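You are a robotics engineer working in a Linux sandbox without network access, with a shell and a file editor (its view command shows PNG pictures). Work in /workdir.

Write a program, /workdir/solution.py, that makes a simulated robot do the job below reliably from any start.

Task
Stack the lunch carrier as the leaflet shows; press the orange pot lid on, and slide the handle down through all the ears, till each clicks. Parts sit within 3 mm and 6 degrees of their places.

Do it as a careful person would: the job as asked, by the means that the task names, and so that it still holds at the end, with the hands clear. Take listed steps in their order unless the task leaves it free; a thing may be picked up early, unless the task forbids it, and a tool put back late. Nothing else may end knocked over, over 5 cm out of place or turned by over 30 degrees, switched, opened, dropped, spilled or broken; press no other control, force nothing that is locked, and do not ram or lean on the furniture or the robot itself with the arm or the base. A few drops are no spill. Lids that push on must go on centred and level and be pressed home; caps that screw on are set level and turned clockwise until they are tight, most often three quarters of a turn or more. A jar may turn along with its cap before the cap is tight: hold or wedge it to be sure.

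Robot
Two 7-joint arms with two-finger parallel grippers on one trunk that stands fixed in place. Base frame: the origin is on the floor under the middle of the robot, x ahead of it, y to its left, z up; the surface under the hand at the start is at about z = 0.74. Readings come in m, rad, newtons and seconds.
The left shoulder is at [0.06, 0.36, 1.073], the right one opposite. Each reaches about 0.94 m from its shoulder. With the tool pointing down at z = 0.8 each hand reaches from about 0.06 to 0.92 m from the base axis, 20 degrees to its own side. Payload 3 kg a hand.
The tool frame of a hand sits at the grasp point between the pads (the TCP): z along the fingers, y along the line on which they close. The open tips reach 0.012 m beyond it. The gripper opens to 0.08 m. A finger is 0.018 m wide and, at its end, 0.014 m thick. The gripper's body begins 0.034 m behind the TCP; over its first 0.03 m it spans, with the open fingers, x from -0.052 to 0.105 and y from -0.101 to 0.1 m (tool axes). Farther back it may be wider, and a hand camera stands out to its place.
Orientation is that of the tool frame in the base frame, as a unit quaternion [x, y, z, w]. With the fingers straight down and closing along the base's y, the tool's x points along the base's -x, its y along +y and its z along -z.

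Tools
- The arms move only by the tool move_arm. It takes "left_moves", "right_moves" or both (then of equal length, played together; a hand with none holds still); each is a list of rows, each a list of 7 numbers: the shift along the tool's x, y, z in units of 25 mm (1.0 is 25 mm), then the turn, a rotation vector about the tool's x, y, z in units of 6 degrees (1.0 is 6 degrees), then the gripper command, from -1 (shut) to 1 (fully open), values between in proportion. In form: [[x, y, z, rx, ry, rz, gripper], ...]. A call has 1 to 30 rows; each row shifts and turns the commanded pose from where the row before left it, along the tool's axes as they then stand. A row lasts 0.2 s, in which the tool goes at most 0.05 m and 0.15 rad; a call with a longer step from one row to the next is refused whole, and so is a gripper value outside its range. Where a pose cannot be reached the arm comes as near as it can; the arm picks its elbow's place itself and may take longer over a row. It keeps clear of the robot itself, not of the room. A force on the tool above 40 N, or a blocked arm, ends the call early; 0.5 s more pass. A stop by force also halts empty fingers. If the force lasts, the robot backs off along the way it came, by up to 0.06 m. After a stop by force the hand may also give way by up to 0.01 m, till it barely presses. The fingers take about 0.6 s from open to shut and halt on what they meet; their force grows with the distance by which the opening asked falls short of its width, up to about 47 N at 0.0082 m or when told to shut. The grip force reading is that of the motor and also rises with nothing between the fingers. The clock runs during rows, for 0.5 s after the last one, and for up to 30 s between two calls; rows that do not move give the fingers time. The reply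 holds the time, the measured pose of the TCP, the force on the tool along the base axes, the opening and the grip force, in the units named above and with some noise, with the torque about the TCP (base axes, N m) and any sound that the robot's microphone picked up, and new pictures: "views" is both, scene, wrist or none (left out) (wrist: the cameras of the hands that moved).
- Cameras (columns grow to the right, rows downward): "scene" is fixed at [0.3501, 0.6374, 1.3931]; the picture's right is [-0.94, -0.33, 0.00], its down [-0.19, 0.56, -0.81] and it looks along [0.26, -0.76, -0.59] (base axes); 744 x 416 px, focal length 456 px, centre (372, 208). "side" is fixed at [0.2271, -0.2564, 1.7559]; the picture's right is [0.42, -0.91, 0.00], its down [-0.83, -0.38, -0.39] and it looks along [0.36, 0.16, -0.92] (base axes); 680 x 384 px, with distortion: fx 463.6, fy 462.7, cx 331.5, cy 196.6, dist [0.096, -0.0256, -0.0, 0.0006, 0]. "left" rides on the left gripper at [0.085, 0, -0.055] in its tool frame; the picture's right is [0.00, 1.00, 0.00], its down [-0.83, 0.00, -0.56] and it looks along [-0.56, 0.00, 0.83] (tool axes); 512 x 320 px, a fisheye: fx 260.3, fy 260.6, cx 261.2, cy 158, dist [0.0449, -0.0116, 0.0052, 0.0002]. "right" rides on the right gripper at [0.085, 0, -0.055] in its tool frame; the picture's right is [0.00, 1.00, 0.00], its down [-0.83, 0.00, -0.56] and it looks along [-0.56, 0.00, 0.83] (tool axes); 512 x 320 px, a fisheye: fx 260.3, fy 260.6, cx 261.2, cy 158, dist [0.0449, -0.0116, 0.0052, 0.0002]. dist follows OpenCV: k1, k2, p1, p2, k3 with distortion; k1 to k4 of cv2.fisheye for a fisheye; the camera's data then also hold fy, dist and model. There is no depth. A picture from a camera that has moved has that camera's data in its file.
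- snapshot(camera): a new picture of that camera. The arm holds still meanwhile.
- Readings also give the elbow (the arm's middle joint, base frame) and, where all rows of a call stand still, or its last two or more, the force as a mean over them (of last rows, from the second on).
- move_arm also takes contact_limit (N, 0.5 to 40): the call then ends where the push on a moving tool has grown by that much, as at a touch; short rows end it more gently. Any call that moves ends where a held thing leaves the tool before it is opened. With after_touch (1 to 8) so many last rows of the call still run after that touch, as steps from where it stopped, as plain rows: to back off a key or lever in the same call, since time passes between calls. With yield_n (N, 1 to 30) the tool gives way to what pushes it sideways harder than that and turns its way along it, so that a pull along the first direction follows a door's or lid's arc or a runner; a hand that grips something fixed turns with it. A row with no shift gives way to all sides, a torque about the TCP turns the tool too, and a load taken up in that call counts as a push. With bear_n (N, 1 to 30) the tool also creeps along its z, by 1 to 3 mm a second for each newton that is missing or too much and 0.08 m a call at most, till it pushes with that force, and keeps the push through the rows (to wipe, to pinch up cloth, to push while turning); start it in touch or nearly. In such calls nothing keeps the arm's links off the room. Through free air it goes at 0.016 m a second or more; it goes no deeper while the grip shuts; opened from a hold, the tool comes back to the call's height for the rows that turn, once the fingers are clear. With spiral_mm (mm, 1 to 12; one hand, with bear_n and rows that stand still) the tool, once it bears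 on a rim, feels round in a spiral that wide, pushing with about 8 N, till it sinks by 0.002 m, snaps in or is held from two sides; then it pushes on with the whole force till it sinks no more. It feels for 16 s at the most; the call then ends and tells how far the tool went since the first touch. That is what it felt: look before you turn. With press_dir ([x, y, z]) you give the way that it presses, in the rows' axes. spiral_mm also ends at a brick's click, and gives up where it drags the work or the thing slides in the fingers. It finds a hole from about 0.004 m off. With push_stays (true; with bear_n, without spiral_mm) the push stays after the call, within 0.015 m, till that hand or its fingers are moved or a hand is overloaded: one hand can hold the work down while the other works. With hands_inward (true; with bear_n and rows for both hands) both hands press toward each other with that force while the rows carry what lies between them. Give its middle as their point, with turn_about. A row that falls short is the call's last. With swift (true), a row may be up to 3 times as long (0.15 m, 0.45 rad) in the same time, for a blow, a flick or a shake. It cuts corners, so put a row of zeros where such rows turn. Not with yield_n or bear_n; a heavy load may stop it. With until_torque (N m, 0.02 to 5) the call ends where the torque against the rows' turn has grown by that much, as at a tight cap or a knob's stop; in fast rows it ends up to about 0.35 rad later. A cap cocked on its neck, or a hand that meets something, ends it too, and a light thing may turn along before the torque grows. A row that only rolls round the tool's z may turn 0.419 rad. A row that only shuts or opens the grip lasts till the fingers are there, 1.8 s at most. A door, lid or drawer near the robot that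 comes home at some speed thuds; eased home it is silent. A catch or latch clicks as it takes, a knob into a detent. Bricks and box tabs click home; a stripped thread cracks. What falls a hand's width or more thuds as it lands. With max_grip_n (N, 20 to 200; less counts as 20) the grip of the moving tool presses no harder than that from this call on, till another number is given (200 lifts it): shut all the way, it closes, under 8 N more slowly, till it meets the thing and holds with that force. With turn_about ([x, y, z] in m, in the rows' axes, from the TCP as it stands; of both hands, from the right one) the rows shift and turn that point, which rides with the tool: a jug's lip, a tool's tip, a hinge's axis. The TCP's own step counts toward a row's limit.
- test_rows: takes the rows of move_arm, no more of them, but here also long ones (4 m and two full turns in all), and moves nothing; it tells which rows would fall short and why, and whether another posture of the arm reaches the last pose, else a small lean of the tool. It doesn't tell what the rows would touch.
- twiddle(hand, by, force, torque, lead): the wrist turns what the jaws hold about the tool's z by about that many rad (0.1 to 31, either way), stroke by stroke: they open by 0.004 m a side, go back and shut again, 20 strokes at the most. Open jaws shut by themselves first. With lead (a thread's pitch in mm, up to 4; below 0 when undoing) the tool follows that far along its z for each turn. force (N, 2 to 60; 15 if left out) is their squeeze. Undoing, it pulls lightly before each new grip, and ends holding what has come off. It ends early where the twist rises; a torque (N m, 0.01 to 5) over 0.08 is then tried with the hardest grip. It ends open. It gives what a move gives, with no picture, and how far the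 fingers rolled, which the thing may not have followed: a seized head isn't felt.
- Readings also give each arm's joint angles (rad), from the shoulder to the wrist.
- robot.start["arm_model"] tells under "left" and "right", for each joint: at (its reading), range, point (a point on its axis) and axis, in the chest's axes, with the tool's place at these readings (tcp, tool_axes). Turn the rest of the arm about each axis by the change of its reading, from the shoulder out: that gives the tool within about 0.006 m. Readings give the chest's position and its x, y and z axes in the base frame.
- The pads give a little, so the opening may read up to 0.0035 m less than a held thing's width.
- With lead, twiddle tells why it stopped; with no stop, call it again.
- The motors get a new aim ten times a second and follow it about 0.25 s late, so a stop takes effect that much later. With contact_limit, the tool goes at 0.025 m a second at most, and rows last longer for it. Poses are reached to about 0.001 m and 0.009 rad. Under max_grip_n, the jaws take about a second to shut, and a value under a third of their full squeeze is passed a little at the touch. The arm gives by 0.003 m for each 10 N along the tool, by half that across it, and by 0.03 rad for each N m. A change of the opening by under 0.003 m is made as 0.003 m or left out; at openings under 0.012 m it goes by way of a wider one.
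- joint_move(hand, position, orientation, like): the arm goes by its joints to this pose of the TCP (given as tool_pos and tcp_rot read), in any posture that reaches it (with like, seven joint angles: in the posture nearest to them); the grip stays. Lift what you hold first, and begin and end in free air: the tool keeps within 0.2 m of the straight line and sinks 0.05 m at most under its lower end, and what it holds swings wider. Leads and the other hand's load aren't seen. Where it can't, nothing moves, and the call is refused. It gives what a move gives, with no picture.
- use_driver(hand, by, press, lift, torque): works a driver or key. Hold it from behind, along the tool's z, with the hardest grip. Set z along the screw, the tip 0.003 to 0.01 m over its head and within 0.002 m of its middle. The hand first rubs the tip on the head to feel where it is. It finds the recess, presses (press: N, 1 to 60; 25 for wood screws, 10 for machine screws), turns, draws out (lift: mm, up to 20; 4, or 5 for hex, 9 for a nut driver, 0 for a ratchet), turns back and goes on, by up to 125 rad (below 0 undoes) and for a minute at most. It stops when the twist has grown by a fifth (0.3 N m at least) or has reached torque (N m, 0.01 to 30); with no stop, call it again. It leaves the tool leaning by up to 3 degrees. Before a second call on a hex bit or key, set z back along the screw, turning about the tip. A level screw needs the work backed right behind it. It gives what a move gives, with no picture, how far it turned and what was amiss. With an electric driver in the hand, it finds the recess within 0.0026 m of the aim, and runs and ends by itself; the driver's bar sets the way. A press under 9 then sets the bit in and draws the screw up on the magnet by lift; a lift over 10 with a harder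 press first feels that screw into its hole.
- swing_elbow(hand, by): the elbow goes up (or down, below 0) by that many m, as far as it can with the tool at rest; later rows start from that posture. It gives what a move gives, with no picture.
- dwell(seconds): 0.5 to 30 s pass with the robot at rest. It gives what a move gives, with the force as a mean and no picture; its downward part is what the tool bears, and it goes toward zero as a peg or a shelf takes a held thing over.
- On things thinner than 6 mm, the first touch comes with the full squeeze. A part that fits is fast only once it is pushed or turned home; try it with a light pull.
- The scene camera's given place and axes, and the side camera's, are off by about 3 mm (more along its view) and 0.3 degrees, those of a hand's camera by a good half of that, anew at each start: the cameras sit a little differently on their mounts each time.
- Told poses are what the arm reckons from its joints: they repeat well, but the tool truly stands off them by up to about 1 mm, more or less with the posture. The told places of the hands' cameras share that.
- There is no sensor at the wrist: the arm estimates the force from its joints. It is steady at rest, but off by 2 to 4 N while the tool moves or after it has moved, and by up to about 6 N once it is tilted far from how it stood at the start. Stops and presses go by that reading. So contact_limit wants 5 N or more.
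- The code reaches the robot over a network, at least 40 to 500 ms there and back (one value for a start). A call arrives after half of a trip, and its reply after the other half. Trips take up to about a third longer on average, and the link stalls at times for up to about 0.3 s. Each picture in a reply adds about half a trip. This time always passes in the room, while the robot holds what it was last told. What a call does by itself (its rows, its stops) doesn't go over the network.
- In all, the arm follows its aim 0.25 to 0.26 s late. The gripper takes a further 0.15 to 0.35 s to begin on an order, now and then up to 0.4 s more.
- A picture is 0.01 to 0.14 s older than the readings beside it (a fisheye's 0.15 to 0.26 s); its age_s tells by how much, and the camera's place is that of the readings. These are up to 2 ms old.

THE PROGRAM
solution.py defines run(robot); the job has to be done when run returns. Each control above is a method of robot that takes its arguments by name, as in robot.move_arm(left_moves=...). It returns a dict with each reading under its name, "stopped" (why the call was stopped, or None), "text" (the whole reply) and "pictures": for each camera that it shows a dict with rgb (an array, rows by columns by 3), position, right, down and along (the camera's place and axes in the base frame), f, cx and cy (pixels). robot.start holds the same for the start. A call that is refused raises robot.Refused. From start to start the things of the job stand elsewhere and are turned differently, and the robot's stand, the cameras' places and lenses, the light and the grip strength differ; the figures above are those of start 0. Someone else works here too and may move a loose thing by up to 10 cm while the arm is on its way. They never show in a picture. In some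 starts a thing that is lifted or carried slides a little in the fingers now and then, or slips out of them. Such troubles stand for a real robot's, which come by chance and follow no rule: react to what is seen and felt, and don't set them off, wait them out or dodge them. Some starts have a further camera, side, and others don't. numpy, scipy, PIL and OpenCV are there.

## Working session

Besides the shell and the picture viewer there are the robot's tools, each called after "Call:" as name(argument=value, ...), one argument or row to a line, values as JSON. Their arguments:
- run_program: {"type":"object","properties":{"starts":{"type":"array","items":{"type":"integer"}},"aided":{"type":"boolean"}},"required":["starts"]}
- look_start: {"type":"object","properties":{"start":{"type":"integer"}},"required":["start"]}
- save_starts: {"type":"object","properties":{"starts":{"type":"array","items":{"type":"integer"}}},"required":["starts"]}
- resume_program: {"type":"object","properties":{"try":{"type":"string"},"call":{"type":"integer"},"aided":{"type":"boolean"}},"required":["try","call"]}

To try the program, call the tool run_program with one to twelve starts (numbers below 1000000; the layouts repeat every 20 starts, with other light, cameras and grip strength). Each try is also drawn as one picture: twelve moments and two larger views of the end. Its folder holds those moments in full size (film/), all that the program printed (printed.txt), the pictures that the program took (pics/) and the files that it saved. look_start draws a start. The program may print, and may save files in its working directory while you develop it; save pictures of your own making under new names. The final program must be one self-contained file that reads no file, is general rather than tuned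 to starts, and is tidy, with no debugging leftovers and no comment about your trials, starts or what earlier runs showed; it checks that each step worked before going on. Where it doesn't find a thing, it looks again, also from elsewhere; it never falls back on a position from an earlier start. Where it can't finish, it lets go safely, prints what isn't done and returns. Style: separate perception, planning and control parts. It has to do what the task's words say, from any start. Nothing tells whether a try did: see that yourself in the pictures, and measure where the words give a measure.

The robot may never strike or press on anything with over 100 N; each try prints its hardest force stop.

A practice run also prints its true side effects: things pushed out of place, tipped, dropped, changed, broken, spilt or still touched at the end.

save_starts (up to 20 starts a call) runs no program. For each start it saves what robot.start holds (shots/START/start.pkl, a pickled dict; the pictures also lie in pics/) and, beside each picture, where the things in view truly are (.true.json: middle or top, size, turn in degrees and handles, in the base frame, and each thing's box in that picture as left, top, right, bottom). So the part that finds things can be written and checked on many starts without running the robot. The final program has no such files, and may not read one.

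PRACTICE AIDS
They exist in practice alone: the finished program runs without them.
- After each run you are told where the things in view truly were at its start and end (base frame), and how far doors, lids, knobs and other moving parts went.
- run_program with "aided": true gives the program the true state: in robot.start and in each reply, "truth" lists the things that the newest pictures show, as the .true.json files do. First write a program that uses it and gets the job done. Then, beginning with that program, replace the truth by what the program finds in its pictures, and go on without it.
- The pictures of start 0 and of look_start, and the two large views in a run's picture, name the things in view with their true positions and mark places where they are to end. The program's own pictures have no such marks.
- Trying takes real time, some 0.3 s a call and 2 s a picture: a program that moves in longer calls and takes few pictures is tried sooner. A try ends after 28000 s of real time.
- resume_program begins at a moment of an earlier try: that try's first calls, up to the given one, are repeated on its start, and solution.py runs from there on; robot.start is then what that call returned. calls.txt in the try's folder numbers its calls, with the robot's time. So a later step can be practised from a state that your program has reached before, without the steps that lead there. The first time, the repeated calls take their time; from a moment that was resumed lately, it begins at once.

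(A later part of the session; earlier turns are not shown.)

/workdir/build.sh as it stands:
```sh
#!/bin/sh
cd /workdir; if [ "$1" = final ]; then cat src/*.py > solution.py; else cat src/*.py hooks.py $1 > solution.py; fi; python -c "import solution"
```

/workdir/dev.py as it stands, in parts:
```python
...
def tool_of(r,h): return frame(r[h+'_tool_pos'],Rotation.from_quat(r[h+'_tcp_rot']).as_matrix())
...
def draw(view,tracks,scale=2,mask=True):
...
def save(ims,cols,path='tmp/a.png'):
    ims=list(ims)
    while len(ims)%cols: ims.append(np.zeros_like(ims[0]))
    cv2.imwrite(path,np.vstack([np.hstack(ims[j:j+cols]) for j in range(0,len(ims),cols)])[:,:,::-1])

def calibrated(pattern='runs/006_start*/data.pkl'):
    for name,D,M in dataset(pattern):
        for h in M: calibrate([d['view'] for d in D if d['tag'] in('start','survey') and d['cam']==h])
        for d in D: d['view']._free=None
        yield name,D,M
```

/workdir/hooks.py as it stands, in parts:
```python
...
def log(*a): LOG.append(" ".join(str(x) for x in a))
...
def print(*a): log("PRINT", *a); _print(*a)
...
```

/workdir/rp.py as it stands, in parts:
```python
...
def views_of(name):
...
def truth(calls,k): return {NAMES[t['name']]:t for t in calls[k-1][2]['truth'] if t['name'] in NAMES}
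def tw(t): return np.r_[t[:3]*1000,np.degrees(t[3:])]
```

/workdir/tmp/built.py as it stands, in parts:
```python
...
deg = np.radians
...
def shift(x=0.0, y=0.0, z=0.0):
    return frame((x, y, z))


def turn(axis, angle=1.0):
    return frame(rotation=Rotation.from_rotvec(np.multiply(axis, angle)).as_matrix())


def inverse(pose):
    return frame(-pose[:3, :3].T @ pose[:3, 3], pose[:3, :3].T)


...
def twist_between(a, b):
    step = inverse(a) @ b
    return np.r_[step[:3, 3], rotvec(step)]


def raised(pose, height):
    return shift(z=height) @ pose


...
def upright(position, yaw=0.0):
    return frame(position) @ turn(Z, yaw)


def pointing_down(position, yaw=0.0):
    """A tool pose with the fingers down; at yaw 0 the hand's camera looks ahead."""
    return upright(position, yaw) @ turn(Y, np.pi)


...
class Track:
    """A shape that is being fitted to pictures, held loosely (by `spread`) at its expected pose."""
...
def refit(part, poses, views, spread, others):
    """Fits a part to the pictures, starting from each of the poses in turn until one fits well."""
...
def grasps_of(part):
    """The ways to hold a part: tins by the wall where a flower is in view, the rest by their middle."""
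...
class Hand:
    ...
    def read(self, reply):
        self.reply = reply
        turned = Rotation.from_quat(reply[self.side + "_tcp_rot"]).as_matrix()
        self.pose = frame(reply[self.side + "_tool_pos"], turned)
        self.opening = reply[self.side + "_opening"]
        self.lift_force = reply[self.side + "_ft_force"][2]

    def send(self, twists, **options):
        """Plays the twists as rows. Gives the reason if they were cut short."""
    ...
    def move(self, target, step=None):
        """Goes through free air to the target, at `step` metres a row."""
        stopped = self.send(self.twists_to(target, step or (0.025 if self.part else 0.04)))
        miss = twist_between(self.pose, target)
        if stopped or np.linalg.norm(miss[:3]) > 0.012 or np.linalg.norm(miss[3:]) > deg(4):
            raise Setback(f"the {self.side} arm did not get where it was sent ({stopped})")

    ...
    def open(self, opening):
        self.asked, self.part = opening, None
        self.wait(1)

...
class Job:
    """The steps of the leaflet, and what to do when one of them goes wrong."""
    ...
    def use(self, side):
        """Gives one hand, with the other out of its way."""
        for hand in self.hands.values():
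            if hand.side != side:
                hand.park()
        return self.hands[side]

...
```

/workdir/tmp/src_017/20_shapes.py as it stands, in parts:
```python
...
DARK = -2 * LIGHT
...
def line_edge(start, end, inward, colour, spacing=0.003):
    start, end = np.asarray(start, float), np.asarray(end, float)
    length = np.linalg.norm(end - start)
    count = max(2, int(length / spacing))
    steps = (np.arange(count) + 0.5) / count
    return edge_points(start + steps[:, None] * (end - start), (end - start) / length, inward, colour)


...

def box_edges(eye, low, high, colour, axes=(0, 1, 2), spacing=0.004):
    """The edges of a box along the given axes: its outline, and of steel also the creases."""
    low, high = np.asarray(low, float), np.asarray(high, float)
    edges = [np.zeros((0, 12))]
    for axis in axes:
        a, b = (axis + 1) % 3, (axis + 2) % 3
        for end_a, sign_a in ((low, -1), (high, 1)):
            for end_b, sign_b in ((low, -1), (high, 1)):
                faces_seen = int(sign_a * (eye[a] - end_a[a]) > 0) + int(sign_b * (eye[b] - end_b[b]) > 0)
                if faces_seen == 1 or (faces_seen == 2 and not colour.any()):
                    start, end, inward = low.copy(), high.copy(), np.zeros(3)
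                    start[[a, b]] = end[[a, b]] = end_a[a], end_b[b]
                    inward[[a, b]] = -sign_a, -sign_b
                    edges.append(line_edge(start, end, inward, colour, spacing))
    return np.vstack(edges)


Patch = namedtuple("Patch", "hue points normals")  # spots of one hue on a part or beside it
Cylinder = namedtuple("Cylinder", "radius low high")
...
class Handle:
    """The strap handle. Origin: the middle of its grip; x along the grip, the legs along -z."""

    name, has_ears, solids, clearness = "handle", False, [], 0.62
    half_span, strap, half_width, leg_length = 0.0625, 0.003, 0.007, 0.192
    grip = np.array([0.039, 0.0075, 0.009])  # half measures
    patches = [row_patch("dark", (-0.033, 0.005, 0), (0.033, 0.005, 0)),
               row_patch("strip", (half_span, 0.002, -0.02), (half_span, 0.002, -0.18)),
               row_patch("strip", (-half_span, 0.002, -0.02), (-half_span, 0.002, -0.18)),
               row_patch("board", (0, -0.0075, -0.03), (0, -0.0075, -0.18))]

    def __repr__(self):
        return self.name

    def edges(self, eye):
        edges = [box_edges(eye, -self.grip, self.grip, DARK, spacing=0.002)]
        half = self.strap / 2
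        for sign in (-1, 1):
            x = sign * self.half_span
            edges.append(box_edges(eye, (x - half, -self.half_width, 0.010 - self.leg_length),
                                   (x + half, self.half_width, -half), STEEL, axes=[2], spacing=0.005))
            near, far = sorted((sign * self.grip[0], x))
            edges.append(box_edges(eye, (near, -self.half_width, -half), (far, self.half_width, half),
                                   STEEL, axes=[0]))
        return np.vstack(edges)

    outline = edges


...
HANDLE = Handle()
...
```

View /workdir/tmp/a.png

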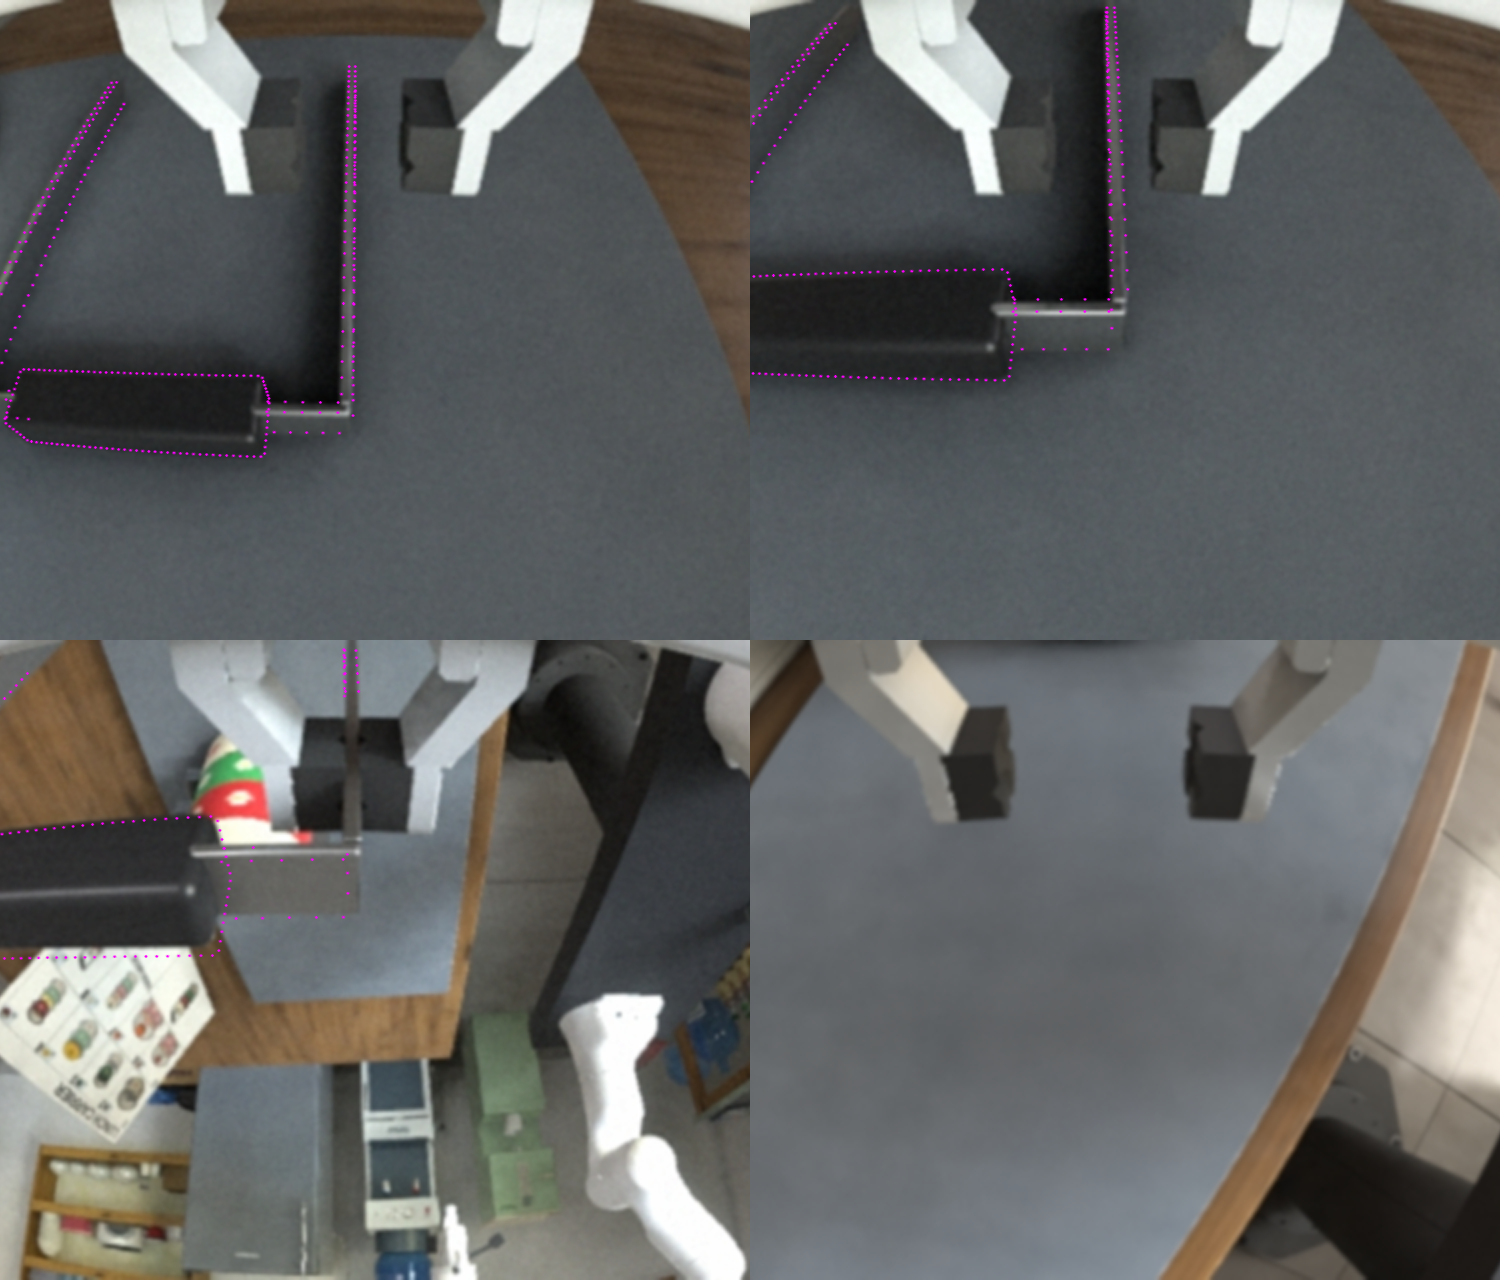

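```bash
cd /workdir
python - <<'E'
p='src/20_shapes.py'; s=open(p).read()
a=s.index('def box_edges'); b=s.index('Patch = namedtuple')
s=s[:a]+'''def box_edges(eye, low, high, colour, axes=(0, 1, 2), spacing=0.004, rounding=0.0):
    """The edges of a box along the given axes: its outline, and of steel also the creases."""
    low, high = np.add(low, rounding), np.subtract(high, rounding)
    edges = [np.zeros((0, 12))]
    for axis in axes:
        a, b = (axis + 1) % 3, (axis + 2) % 3
        for end_a, sign_a in ((low, -1), (high, 1)):
            for end_b, sign_b in ((low, -1), (high, 1)):
                faces_seen = int(sign_a * (eye[a] - end_a[a]) > 0) + int(sign_b * (eye[b] - end_b[b]) > 0)
                if faces_seen == 1 or (faces_seen == 2 and not colour.any()):
                    start, end, inward = low.copy(), high.copy(), np.zeros(3)
                    start[[a, b]] = end[[a, b]] = end_a[a], end_b[b]
                    inward[[a, b]] = -sign_a, -sign_b
                    aside = np.cross(end - start, eye - start)
                    bulge = -rounding * np.sign(aside @ inward) * aside / np.linalg.norm(aside)
                    edges.append(line_edge(start + bulge, end + bulge, inward, colour, spacing))
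    return np.vstack(edges)


'''+s[b:]
s=s.replace("box_edges(eye, -self.grip, self.grip, DARK, spacing=0.002)","box_edges(eye, -self.grip, self.grip, DARK, spacing=0.002, rounding=self.rounding)")
s=s.replace("grip = np.array([0.039, 0.0075, 0.009])  # half measures","grip, rounding = np.array([0.039, 0.0075, 0.009]), 0.003  # half measures, and the radius of its corners")
open(p,'w').write(s)
E
cat > t19.py <<'E'
from rp import *
cases=[]
for name,D,M in calibrated():
    for d in D:
        if 'handle' in d['tag'] and HANDLE in d['poses']: cases.append((d['view'],d['poses'][HANDLE],'lie'))
for run,ks,hs in (('017_start8',(197,199),(205,208,211,213)),('017_start9',(209,211),(217,220,223,225))):
    calls,view=views_of(run)
    for k in ks:
        t=truth(calls,k)[HANDLE]; cases.append((view(k),upright([*t['centre'][:2],0.7595],deg(t['yaw']))@turn(X,np.pi/2)@shift(z=0.0915),'lie2'))
    for k in hs[1:]:
        t=truth(calls,k)[HANDLE]; cases.append((view(k),upright(t['centre'],deg(t['yaw']))@shift(z=0.0915),'up'))
pickle.dump([(v.__dict__,p,k) for v,p,k in cases],open('tmp/hcases.pkl','wb'))
def ev(tag):
    out={}
    for v,p,k in cases:
        t=refit(HANDLE,[p],[v],np.array([.005,.005,.005,.005 if k!='up' else .05,.05,.005 if k!='up' else .05]),[])
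        out.setdefault(k,[]).append(np.r_[tw(twist_between(p,t.pose)),t.support])
    print(tag); 
    for k,a in out.items(): print('  ',k,len(a),np.mean(a,0),np.std(a,0))
for r,g in ((0,(39,7.5,9)),(3,(39,7.5,9)),(5,(39,7.5,9)),(3,(38,7.5,9)),(3,(38,7.5,8.5))):
    HANDLE.rounding=r/1000; HANDLE.grip=np.array(g)/1000; ev((r,g))
E
python t19.py
```

```text
(0, (39, 7.5, 9))
   lie 12 [-0.42  0.83 -1.54  0.09  0.2   0.    0.61] [1.05 2.23 0.58 0.05 0.41 0.04 0.09]
   lie2 4 [-1.42 -2.18 -0.69  0.23  0.15 -0.13  0.73] [1.7  1.3  0.65 0.12 0.06 0.08 0.02]
   up 6 [-1.57 -2.2  -2.71 -0.39  0.16 -1.52  0.67] [1.45 0.8  0.28 0.4  0.74 0.6  0.05]
(3, (39, 7.5, 9))
   lie 12 [-0.74  1.46 -1.61  0.14  0.07  0.01  0.62] [1.12 2.49 0.49 0.07 0.32 0.04 0.11]
   lie2 4 [-1.35 -1.15  0.49  0.03  0.19  0.06  0.69] [1.63 1.72 0.82 0.14 0.05 0.12 0.03]
   up 6 [-0.22  3.17  2.95 -0.82 -1.54  0.74  0.76] [0.69 0.61 0.49 1.29 0.96 0.65 0.04]
(5, (39, 7.5, 9))
   lie 12 [-0.99  2.16 -1.46  0.14  0.08  0.02  0.62] [0.99 2.61 0.67 0.07 0.32 0.04 0.13]
   lie2 4 [-1.46 -1.42  1.17  0.12  0.14 -0.02  0.66] [1.74 1.74 0.87 0.13 0.06 0.12 0.02]
   up 6 [ 0.12  6.82  6.88 -1.16 -2.8   2.51  0.61] [1.41 1.35 0.7  3.05 1.64 1.92 0.05]
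(3, (38, 7.5, 9))
   lie 12 [-0.6   1.85 -1.49  0.13  0.08  0.01  0.63] [1.12 1.96 0.57 0.06 0.32 0.03 0.11]
   lie2 4 [-1.36 -1.09  0.49  0.02  0.18  0.09  0.69] [1.62 1.63 0.77 0.14 0.06 0.09 0.02]
   up 6 [ 0.68  3.25  3.01 -1.55 -0.69 -0.12  0.72] [0.78 0.56 0.53 1.11 0.77 0.95 0.05]
(3, (38, 7.5, 8.5))
   lie 12 [-0.98  2.83 -1.13  0.17  0.08  0.    0.64] [0.95 1.77 0.67 0.06 0.32 0.04 0.11]
   lie2 4 [-1.42 -1.14  1.05  0.05  0.17  0.12  0.66] [1.75 1.97 0.82 0.13 0.05 0.24 0.04]
   up 6 [ 0.29  4.51  4.41 -1.72 -1.05  0.67  0.64] [1.26 0.47 1.4  1.34 1.17 1.11 0.06]
```

```bash
cd /workdir && cat > t20.py <<'E'
from rp import *
cases=[]
for run,ks,hs,ps in (('017_start8',(197,199),(205,208,211,213),202),('017_start9',(209,211),(217,220,223,225),214)):
    calls,view=views_of(run)
    t=truth(calls,ks[1])[HANDLE]; lie=upright([*t['centre'][:2],0.7595],deg(t['yaw']))@turn(X,np.pi/2)@shift(z=0.0915)
    held=inverse(tool_of(calls[ps][2],'right'))@lie; print(tw(twist_between(inverse(grasps_of(HANDLE)[0].pose),held)))
    held=inverse(grasps_of(HANDLE)[0].pose)@shift(0,*twist_between(inverse(grasps_of(HANDLE)[0].pose),held)[1:3])
    for k in hs: v=view(k); cases.append((v,v.tool@held))
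sp=np.array([.0001,.003,.003,.05,.001,.001])
for r,g in ((0,(39,7.5,9)),(1.5,(39,7.5,9)),(2,(39,7.5,9)),(3,(39,7.5,9)),(3,(39,8,9.5))):
    HANDLE.rounding=r/1000; HANDLE.grip=np.array(g)/1000; print(r,g)
    for v,p in cases:
        t=refit(HANDLE,[p],[v],sp,[]); print('   ',tw(twist_between(p,t.pose))[1:4],'%.2f'%t.support,end='')
    print()
HANDLE.rounding=.0015; HANDLE.grip=np.array((39,7.5,9))/1000
save([draw(v,[Track(HANDLE.edges,p,[v],None)],3,mask=False)[:620,:1000] for v,p in cases[2:3]+cases[6:7]],1)
E
python t20.py
```

```text
[ 2.27  1.08  1.91 -0.46  0.03  0.12]
[ 3.08  1.39  2.31 -0.11  0.   -0.23]
0 (39, 7.5, 9)
    [-2.93 -3.3   1.64] 0.63    [-0.5  -0.32 -0.21] 0.58    [-2.36 -3.09  1.14] 0.63    [-2.48 -3.23  1.48] 0.63    [-3.28 -2.7   3.05] 0.62    [-0.75  0.13  0.14] 0.65    [-0.67 -4.23  0.45] 0.61    [-0.62 -4.14  0.42] 0.60
1.5 (39, 7.5, 9)
    [ 0.21 -0.17 -0.48] 0.82    [ 0.08 -0.51 -0.56] 0.77    [ 0.43 -0.29 -0.62] 0.80    [ 0.44 -0.29 -0.6 ] 0.81    [-0.07  0.27  0.1 ] 0.75    [-0.12  0.08 -0.31] 0.80    [ 0.05 -4.26 -0.05] 0.81    [ 0.01 -4.3  -0.01] 0.79
2 (39, 7.5, 9)
    [ 1.46  1.08 -1.13] 0.77    [ 1.    0.37 -1.1 ] 0.74    [ 1.17  0.51 -1.05] 0.78    [ 1.23  0.55 -1.04] 0.78    [ 1.14  1.37 -1.02] 0.73    [ 1.33  1.41 -0.94] 0.78    [ 0.9  -3.41 -0.66] 0.79    [ 0.96 -3.34 -0.65] 0.79
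3 (39, 7.5, 9)
    [ 3.72  3.37 -2.31] 0.72    [ 0.48  0.55 -0.81] 0.58    [ 3.98  3.29 -2.4 ] 0.70    [ 3.87  3.17 -2.51] 0.69    [ 3.62  3.71 -2.65] 0.69    [ 3.71  3.63 -2.63] 0.75    [ 3.59 -0.7  -2.18] 0.73    [ 3.68 -0.59 -2.27] 0.72
3 (39, 8, 9.5)
    [-0.11 -0.5  -0.27] 0.82    [-0.18 -0.72 -0.4 ] 0.77    [ 0.17 -0.56 -0.45] 0.77    [ 0.18 -0.57 -0.45] 0.78    [-0.44 -0.1   0.44] 0.73    [-0.34 -0.15 -0.15] 0.82    [-0.16 -4.47  0.08] 0.79    [-0.17 -4.46  0.11] 0.79
```

View /workdir/tmp/a.png

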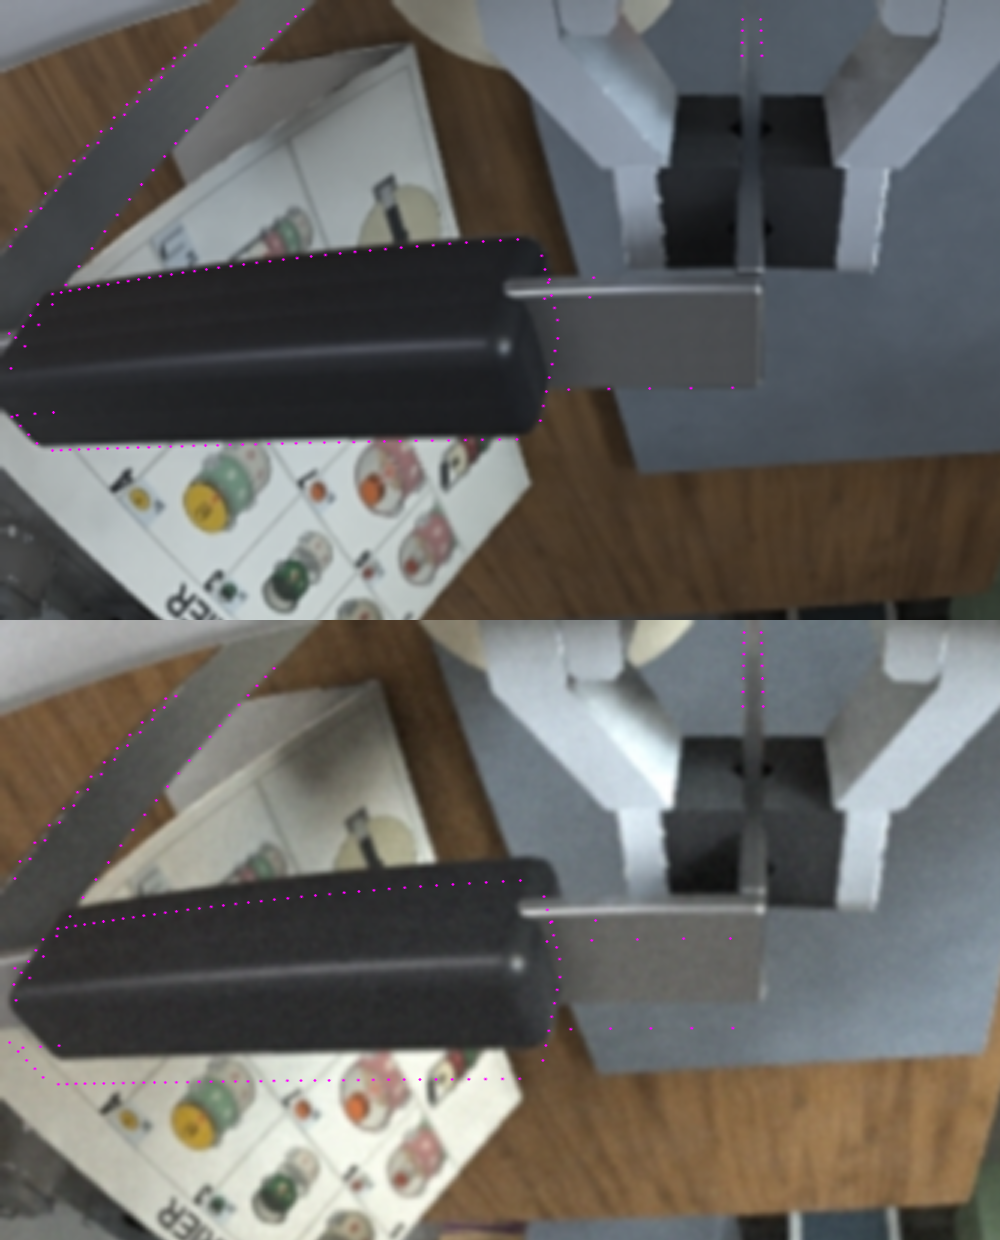

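```bash
cd /workdir && sed -i 's/grip, rounding = np.array(\[0.039, 0.0075, 0.009\]), 0.003 /grip, rounding = np.array([0.0385, 0.0075, 0.009]), 0.0015 /' src/20_shapes.py
cat > tmp/x_small.py <<'E'

def _run(robot):
    job = Job(robot); h = job.use("right"); rng = np.random.default_rng(0)
    for p, yaw in (((0.72, -0.1, 0.95), 0.3), ((0.6, -0.25, 0.95), -0.8)):
        T = pointing_down(p, yaw); h.move(T)
        def test(tag, d, rows, pre=None, still=0):
            errs = []
            for i in range(5):
                if pre is not None: h.move(raised(T, 0.02)); h.move(T)
                a = h.pose; dd = d(i); h.send([np.r_[dd, 0, 0, 0] / rows] * rows + [np.zeros(6)] * still)
                errs.append((twist_between(a, h.pose)[:3] - dd) * 1000)
            log(tag, np.round(errs, 1).tolist())
        test("still", lambda i: np.zeros(3), 1, 1)
        test("down2.5", lambda i: np.array([0, 0, .0025]), 2, 1)
        test("down11", lambda i: np.array([0, 0, .011]), 7, 1)
        test("down2.5 chain", lambda i: np.array([0, 0, .0025]), 2)
        test("x0.6 alt", lambda i: np.array([0.0006 * (-1) ** i, 0, 0]), 1)
        test("y0.6 alt", lambda i: np.array([0, 0.0006 * (-1) ** i, 0]), 1)
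        test("y0.6 alt slow", lambda i: np.array([0, 0.0006 * (-1) ** i, 0]), 3, None, 2)
        test("down2.5 after", lambda i: np.array([0, 0, .0025]), 2)
E
./build.sh tmp/x_small.py
```

```text
(no output)
```

Call:
run_program(
  starts=[1],
  aided=true,
)

```text
start 1: the program ran to its end; ended at 163 s after 143 calls; force stops 0; side effects: none; picture: runs/018_start1/film.png
truly, at the start (base frame, m): cream rice tin middle [0.656, -0.118, 0.779], turned -10.0 degrees; green vegetable tin middle [0.646, 0.122, 0.779], turned -90.0 degrees; yellow inner lid middle [0.647, 0.277, 0.761], turned -90.0 degrees; red tempeh tin middle [0.468, 0.104, 0.779], turned -95.0 degrees; sambal pot middle [0.531, -0.029, 0.766], turned 118.0 degrees; cream top lid middle [0.442, 0.287, 0.768], turned 143.0 degrees; orange pot lid middle [0.492, -0.159, 0.757], turned 143.0 degrees; strap handle middle [0.569, -0.308, 0.76], turned -90.0 degrees; lunch carrier leaflet middle [0.911, 0.154, 0.873], turned -94.0 degrees; grey work board middle [0.56, -0.078, 0.746], turned -90.0 degrees
truly, at the end (base frame, m): cream rice tin middle [0.656, -0.118, 0.779], turned -10.0 degrees; green vegetable tin middle [0.646, 0.122, 0.779], turned -90.0 degrees; yellow inner lid middle [0.647, 0.277, 0.761], turned -90.0 degrees; red tempeh tin middle [0.468, 0.104, 0.779], turned -95.0 degrees; sambal pot middle [0.531, -0.029, 0.766], turned 118.0 degrees; cream top lid middle [0.442, 0.287, 0.768], turned 143.0 degrees; orange pot lid middle [0.492, -0.159, 0.757], turned 143.0 degrees; strap handle middle [0.569, -0.308, 0.76], turned -90.0 degrees; grey work board middle [0.56, -0.078, 0.746], turned -90.0 degrees
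```

```bash
cd /workdir && cat runs/018_start1/log.txt
```

```text
still [[0.1, 0.1, 0.5], [0.1, 0.0, 0.2], [0.2, -0.2, -0.2], [0.1, -0.5, 0.2], [0.0, -0.1, 0.3]]
down2.5 [[0.2, 0.2, 0.3], [0.1, -0.1, 0.1], [-0.1, -0.3, 0.1], [-0.3, -0.2, 0.5], [0.1, -0.3, -0.5]]
down11 [[0.5, 0.1, 0.2], [-0.4, -0.6, -0.6], [0.0, 0.1, 0.1], [-0.1, 0.0, 0.5], [-0.6, -0.3, 1.3]]
down2.5 chain [[-0.2, 0.3, -0.7], [-0.1, -0.0, -0.1], [0.2, 0.2, 0.3], [-0.0, 0.1, -0.4], [-0.3, -0.1, -0.2]]
x0.6 alt [[0.2, -0.6, -0.3], [0.6, 0.1, 0.0], [-0.6, 0.0, 0.0], [0.6, 0.0, 0.0], [-0.6, 0.0, 0.0]]
y0.6 alt [[0.4, 0.6, 0.3], [-0.3, -0.8, -0.3], [0.6, 0.5, 0.4], [-0.1, 0.6, -0.2], [0.0, -0.7, 1.0]]
y0.6 alt slow [[-0.1, -0.7, -0.1], [-0.0, 0.7, -0.0], [0.0, -0.6, 0.0], [0.0, 0.6, 0.0], [0.0, -0.6, 0.0]]
down2.5 after [[-0.3, 0.2, -0.2], [-0.1, 0.2, -0.3], [-0.1, 0.2, -0.5], [-0.0, 0.1, 0.1], [0.1, -0.3, -0.3]]
still [[-0.1, 0.1, 0.1], [0.1, -0.1, 0.2], [-0.0, -0.1, 0.2], [0.0, -0.0, 0.2], [-0.1, 0.0, 0.3]]
down2.5 [[-0.4, -0.5, -0.2], [-0.2, -0.2, -0.4], [0.4, -0.3, -0.0], [-0.1, 0.0, 0.2], [-0.1, -0.3, 0.1]]
down11 [[0.2, 0.1, 0.7], [0.4, 0.1, 0.4], [-0.3, -0.3, 1.3], [0.1, 0.2, -0.2], [0.4, -0.0, 0.6]]
down2.5 chain [[-0.3, 0.4, -0.4], [-0.2, -0.1, -0.2], [0.3, 0.3, -0.3], [-0.3, 0.1, -0.1], [-0.1, -0.1, -0.1]]
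x0.6 alt [[0.6, -0.1, -0.2], [-0.6, 0.1, 0.0], [0.4, -0.3, 0.1], [0.3, 0.1, 0.0], [-0.4, -0.1, 0.1]]
y0.6 alt [[0.0, -0.6, 0.0], [0.0, 0.6, 0.0], [0.0, -0.6, 0.0], [0.0, 0.6, 0.0], [0.0, -0.6, 0.0]]
y0.6 alt slow [[0.2, 0.4, -0.1], [-0.2, -0.1, -0.1], [0.2, 0.3, 0.1], [-0.2, -0.3, -0.1], [0.1, 0.2, 0.1]]
down2.5 after [[0.1, 0.4, 0.1], [-0.1, 0.0, -0.3], [-0.1, 0.1, -0.1], [0.1, -0.1, 0.2], [-0.1, 0.1, -0.4]]
```

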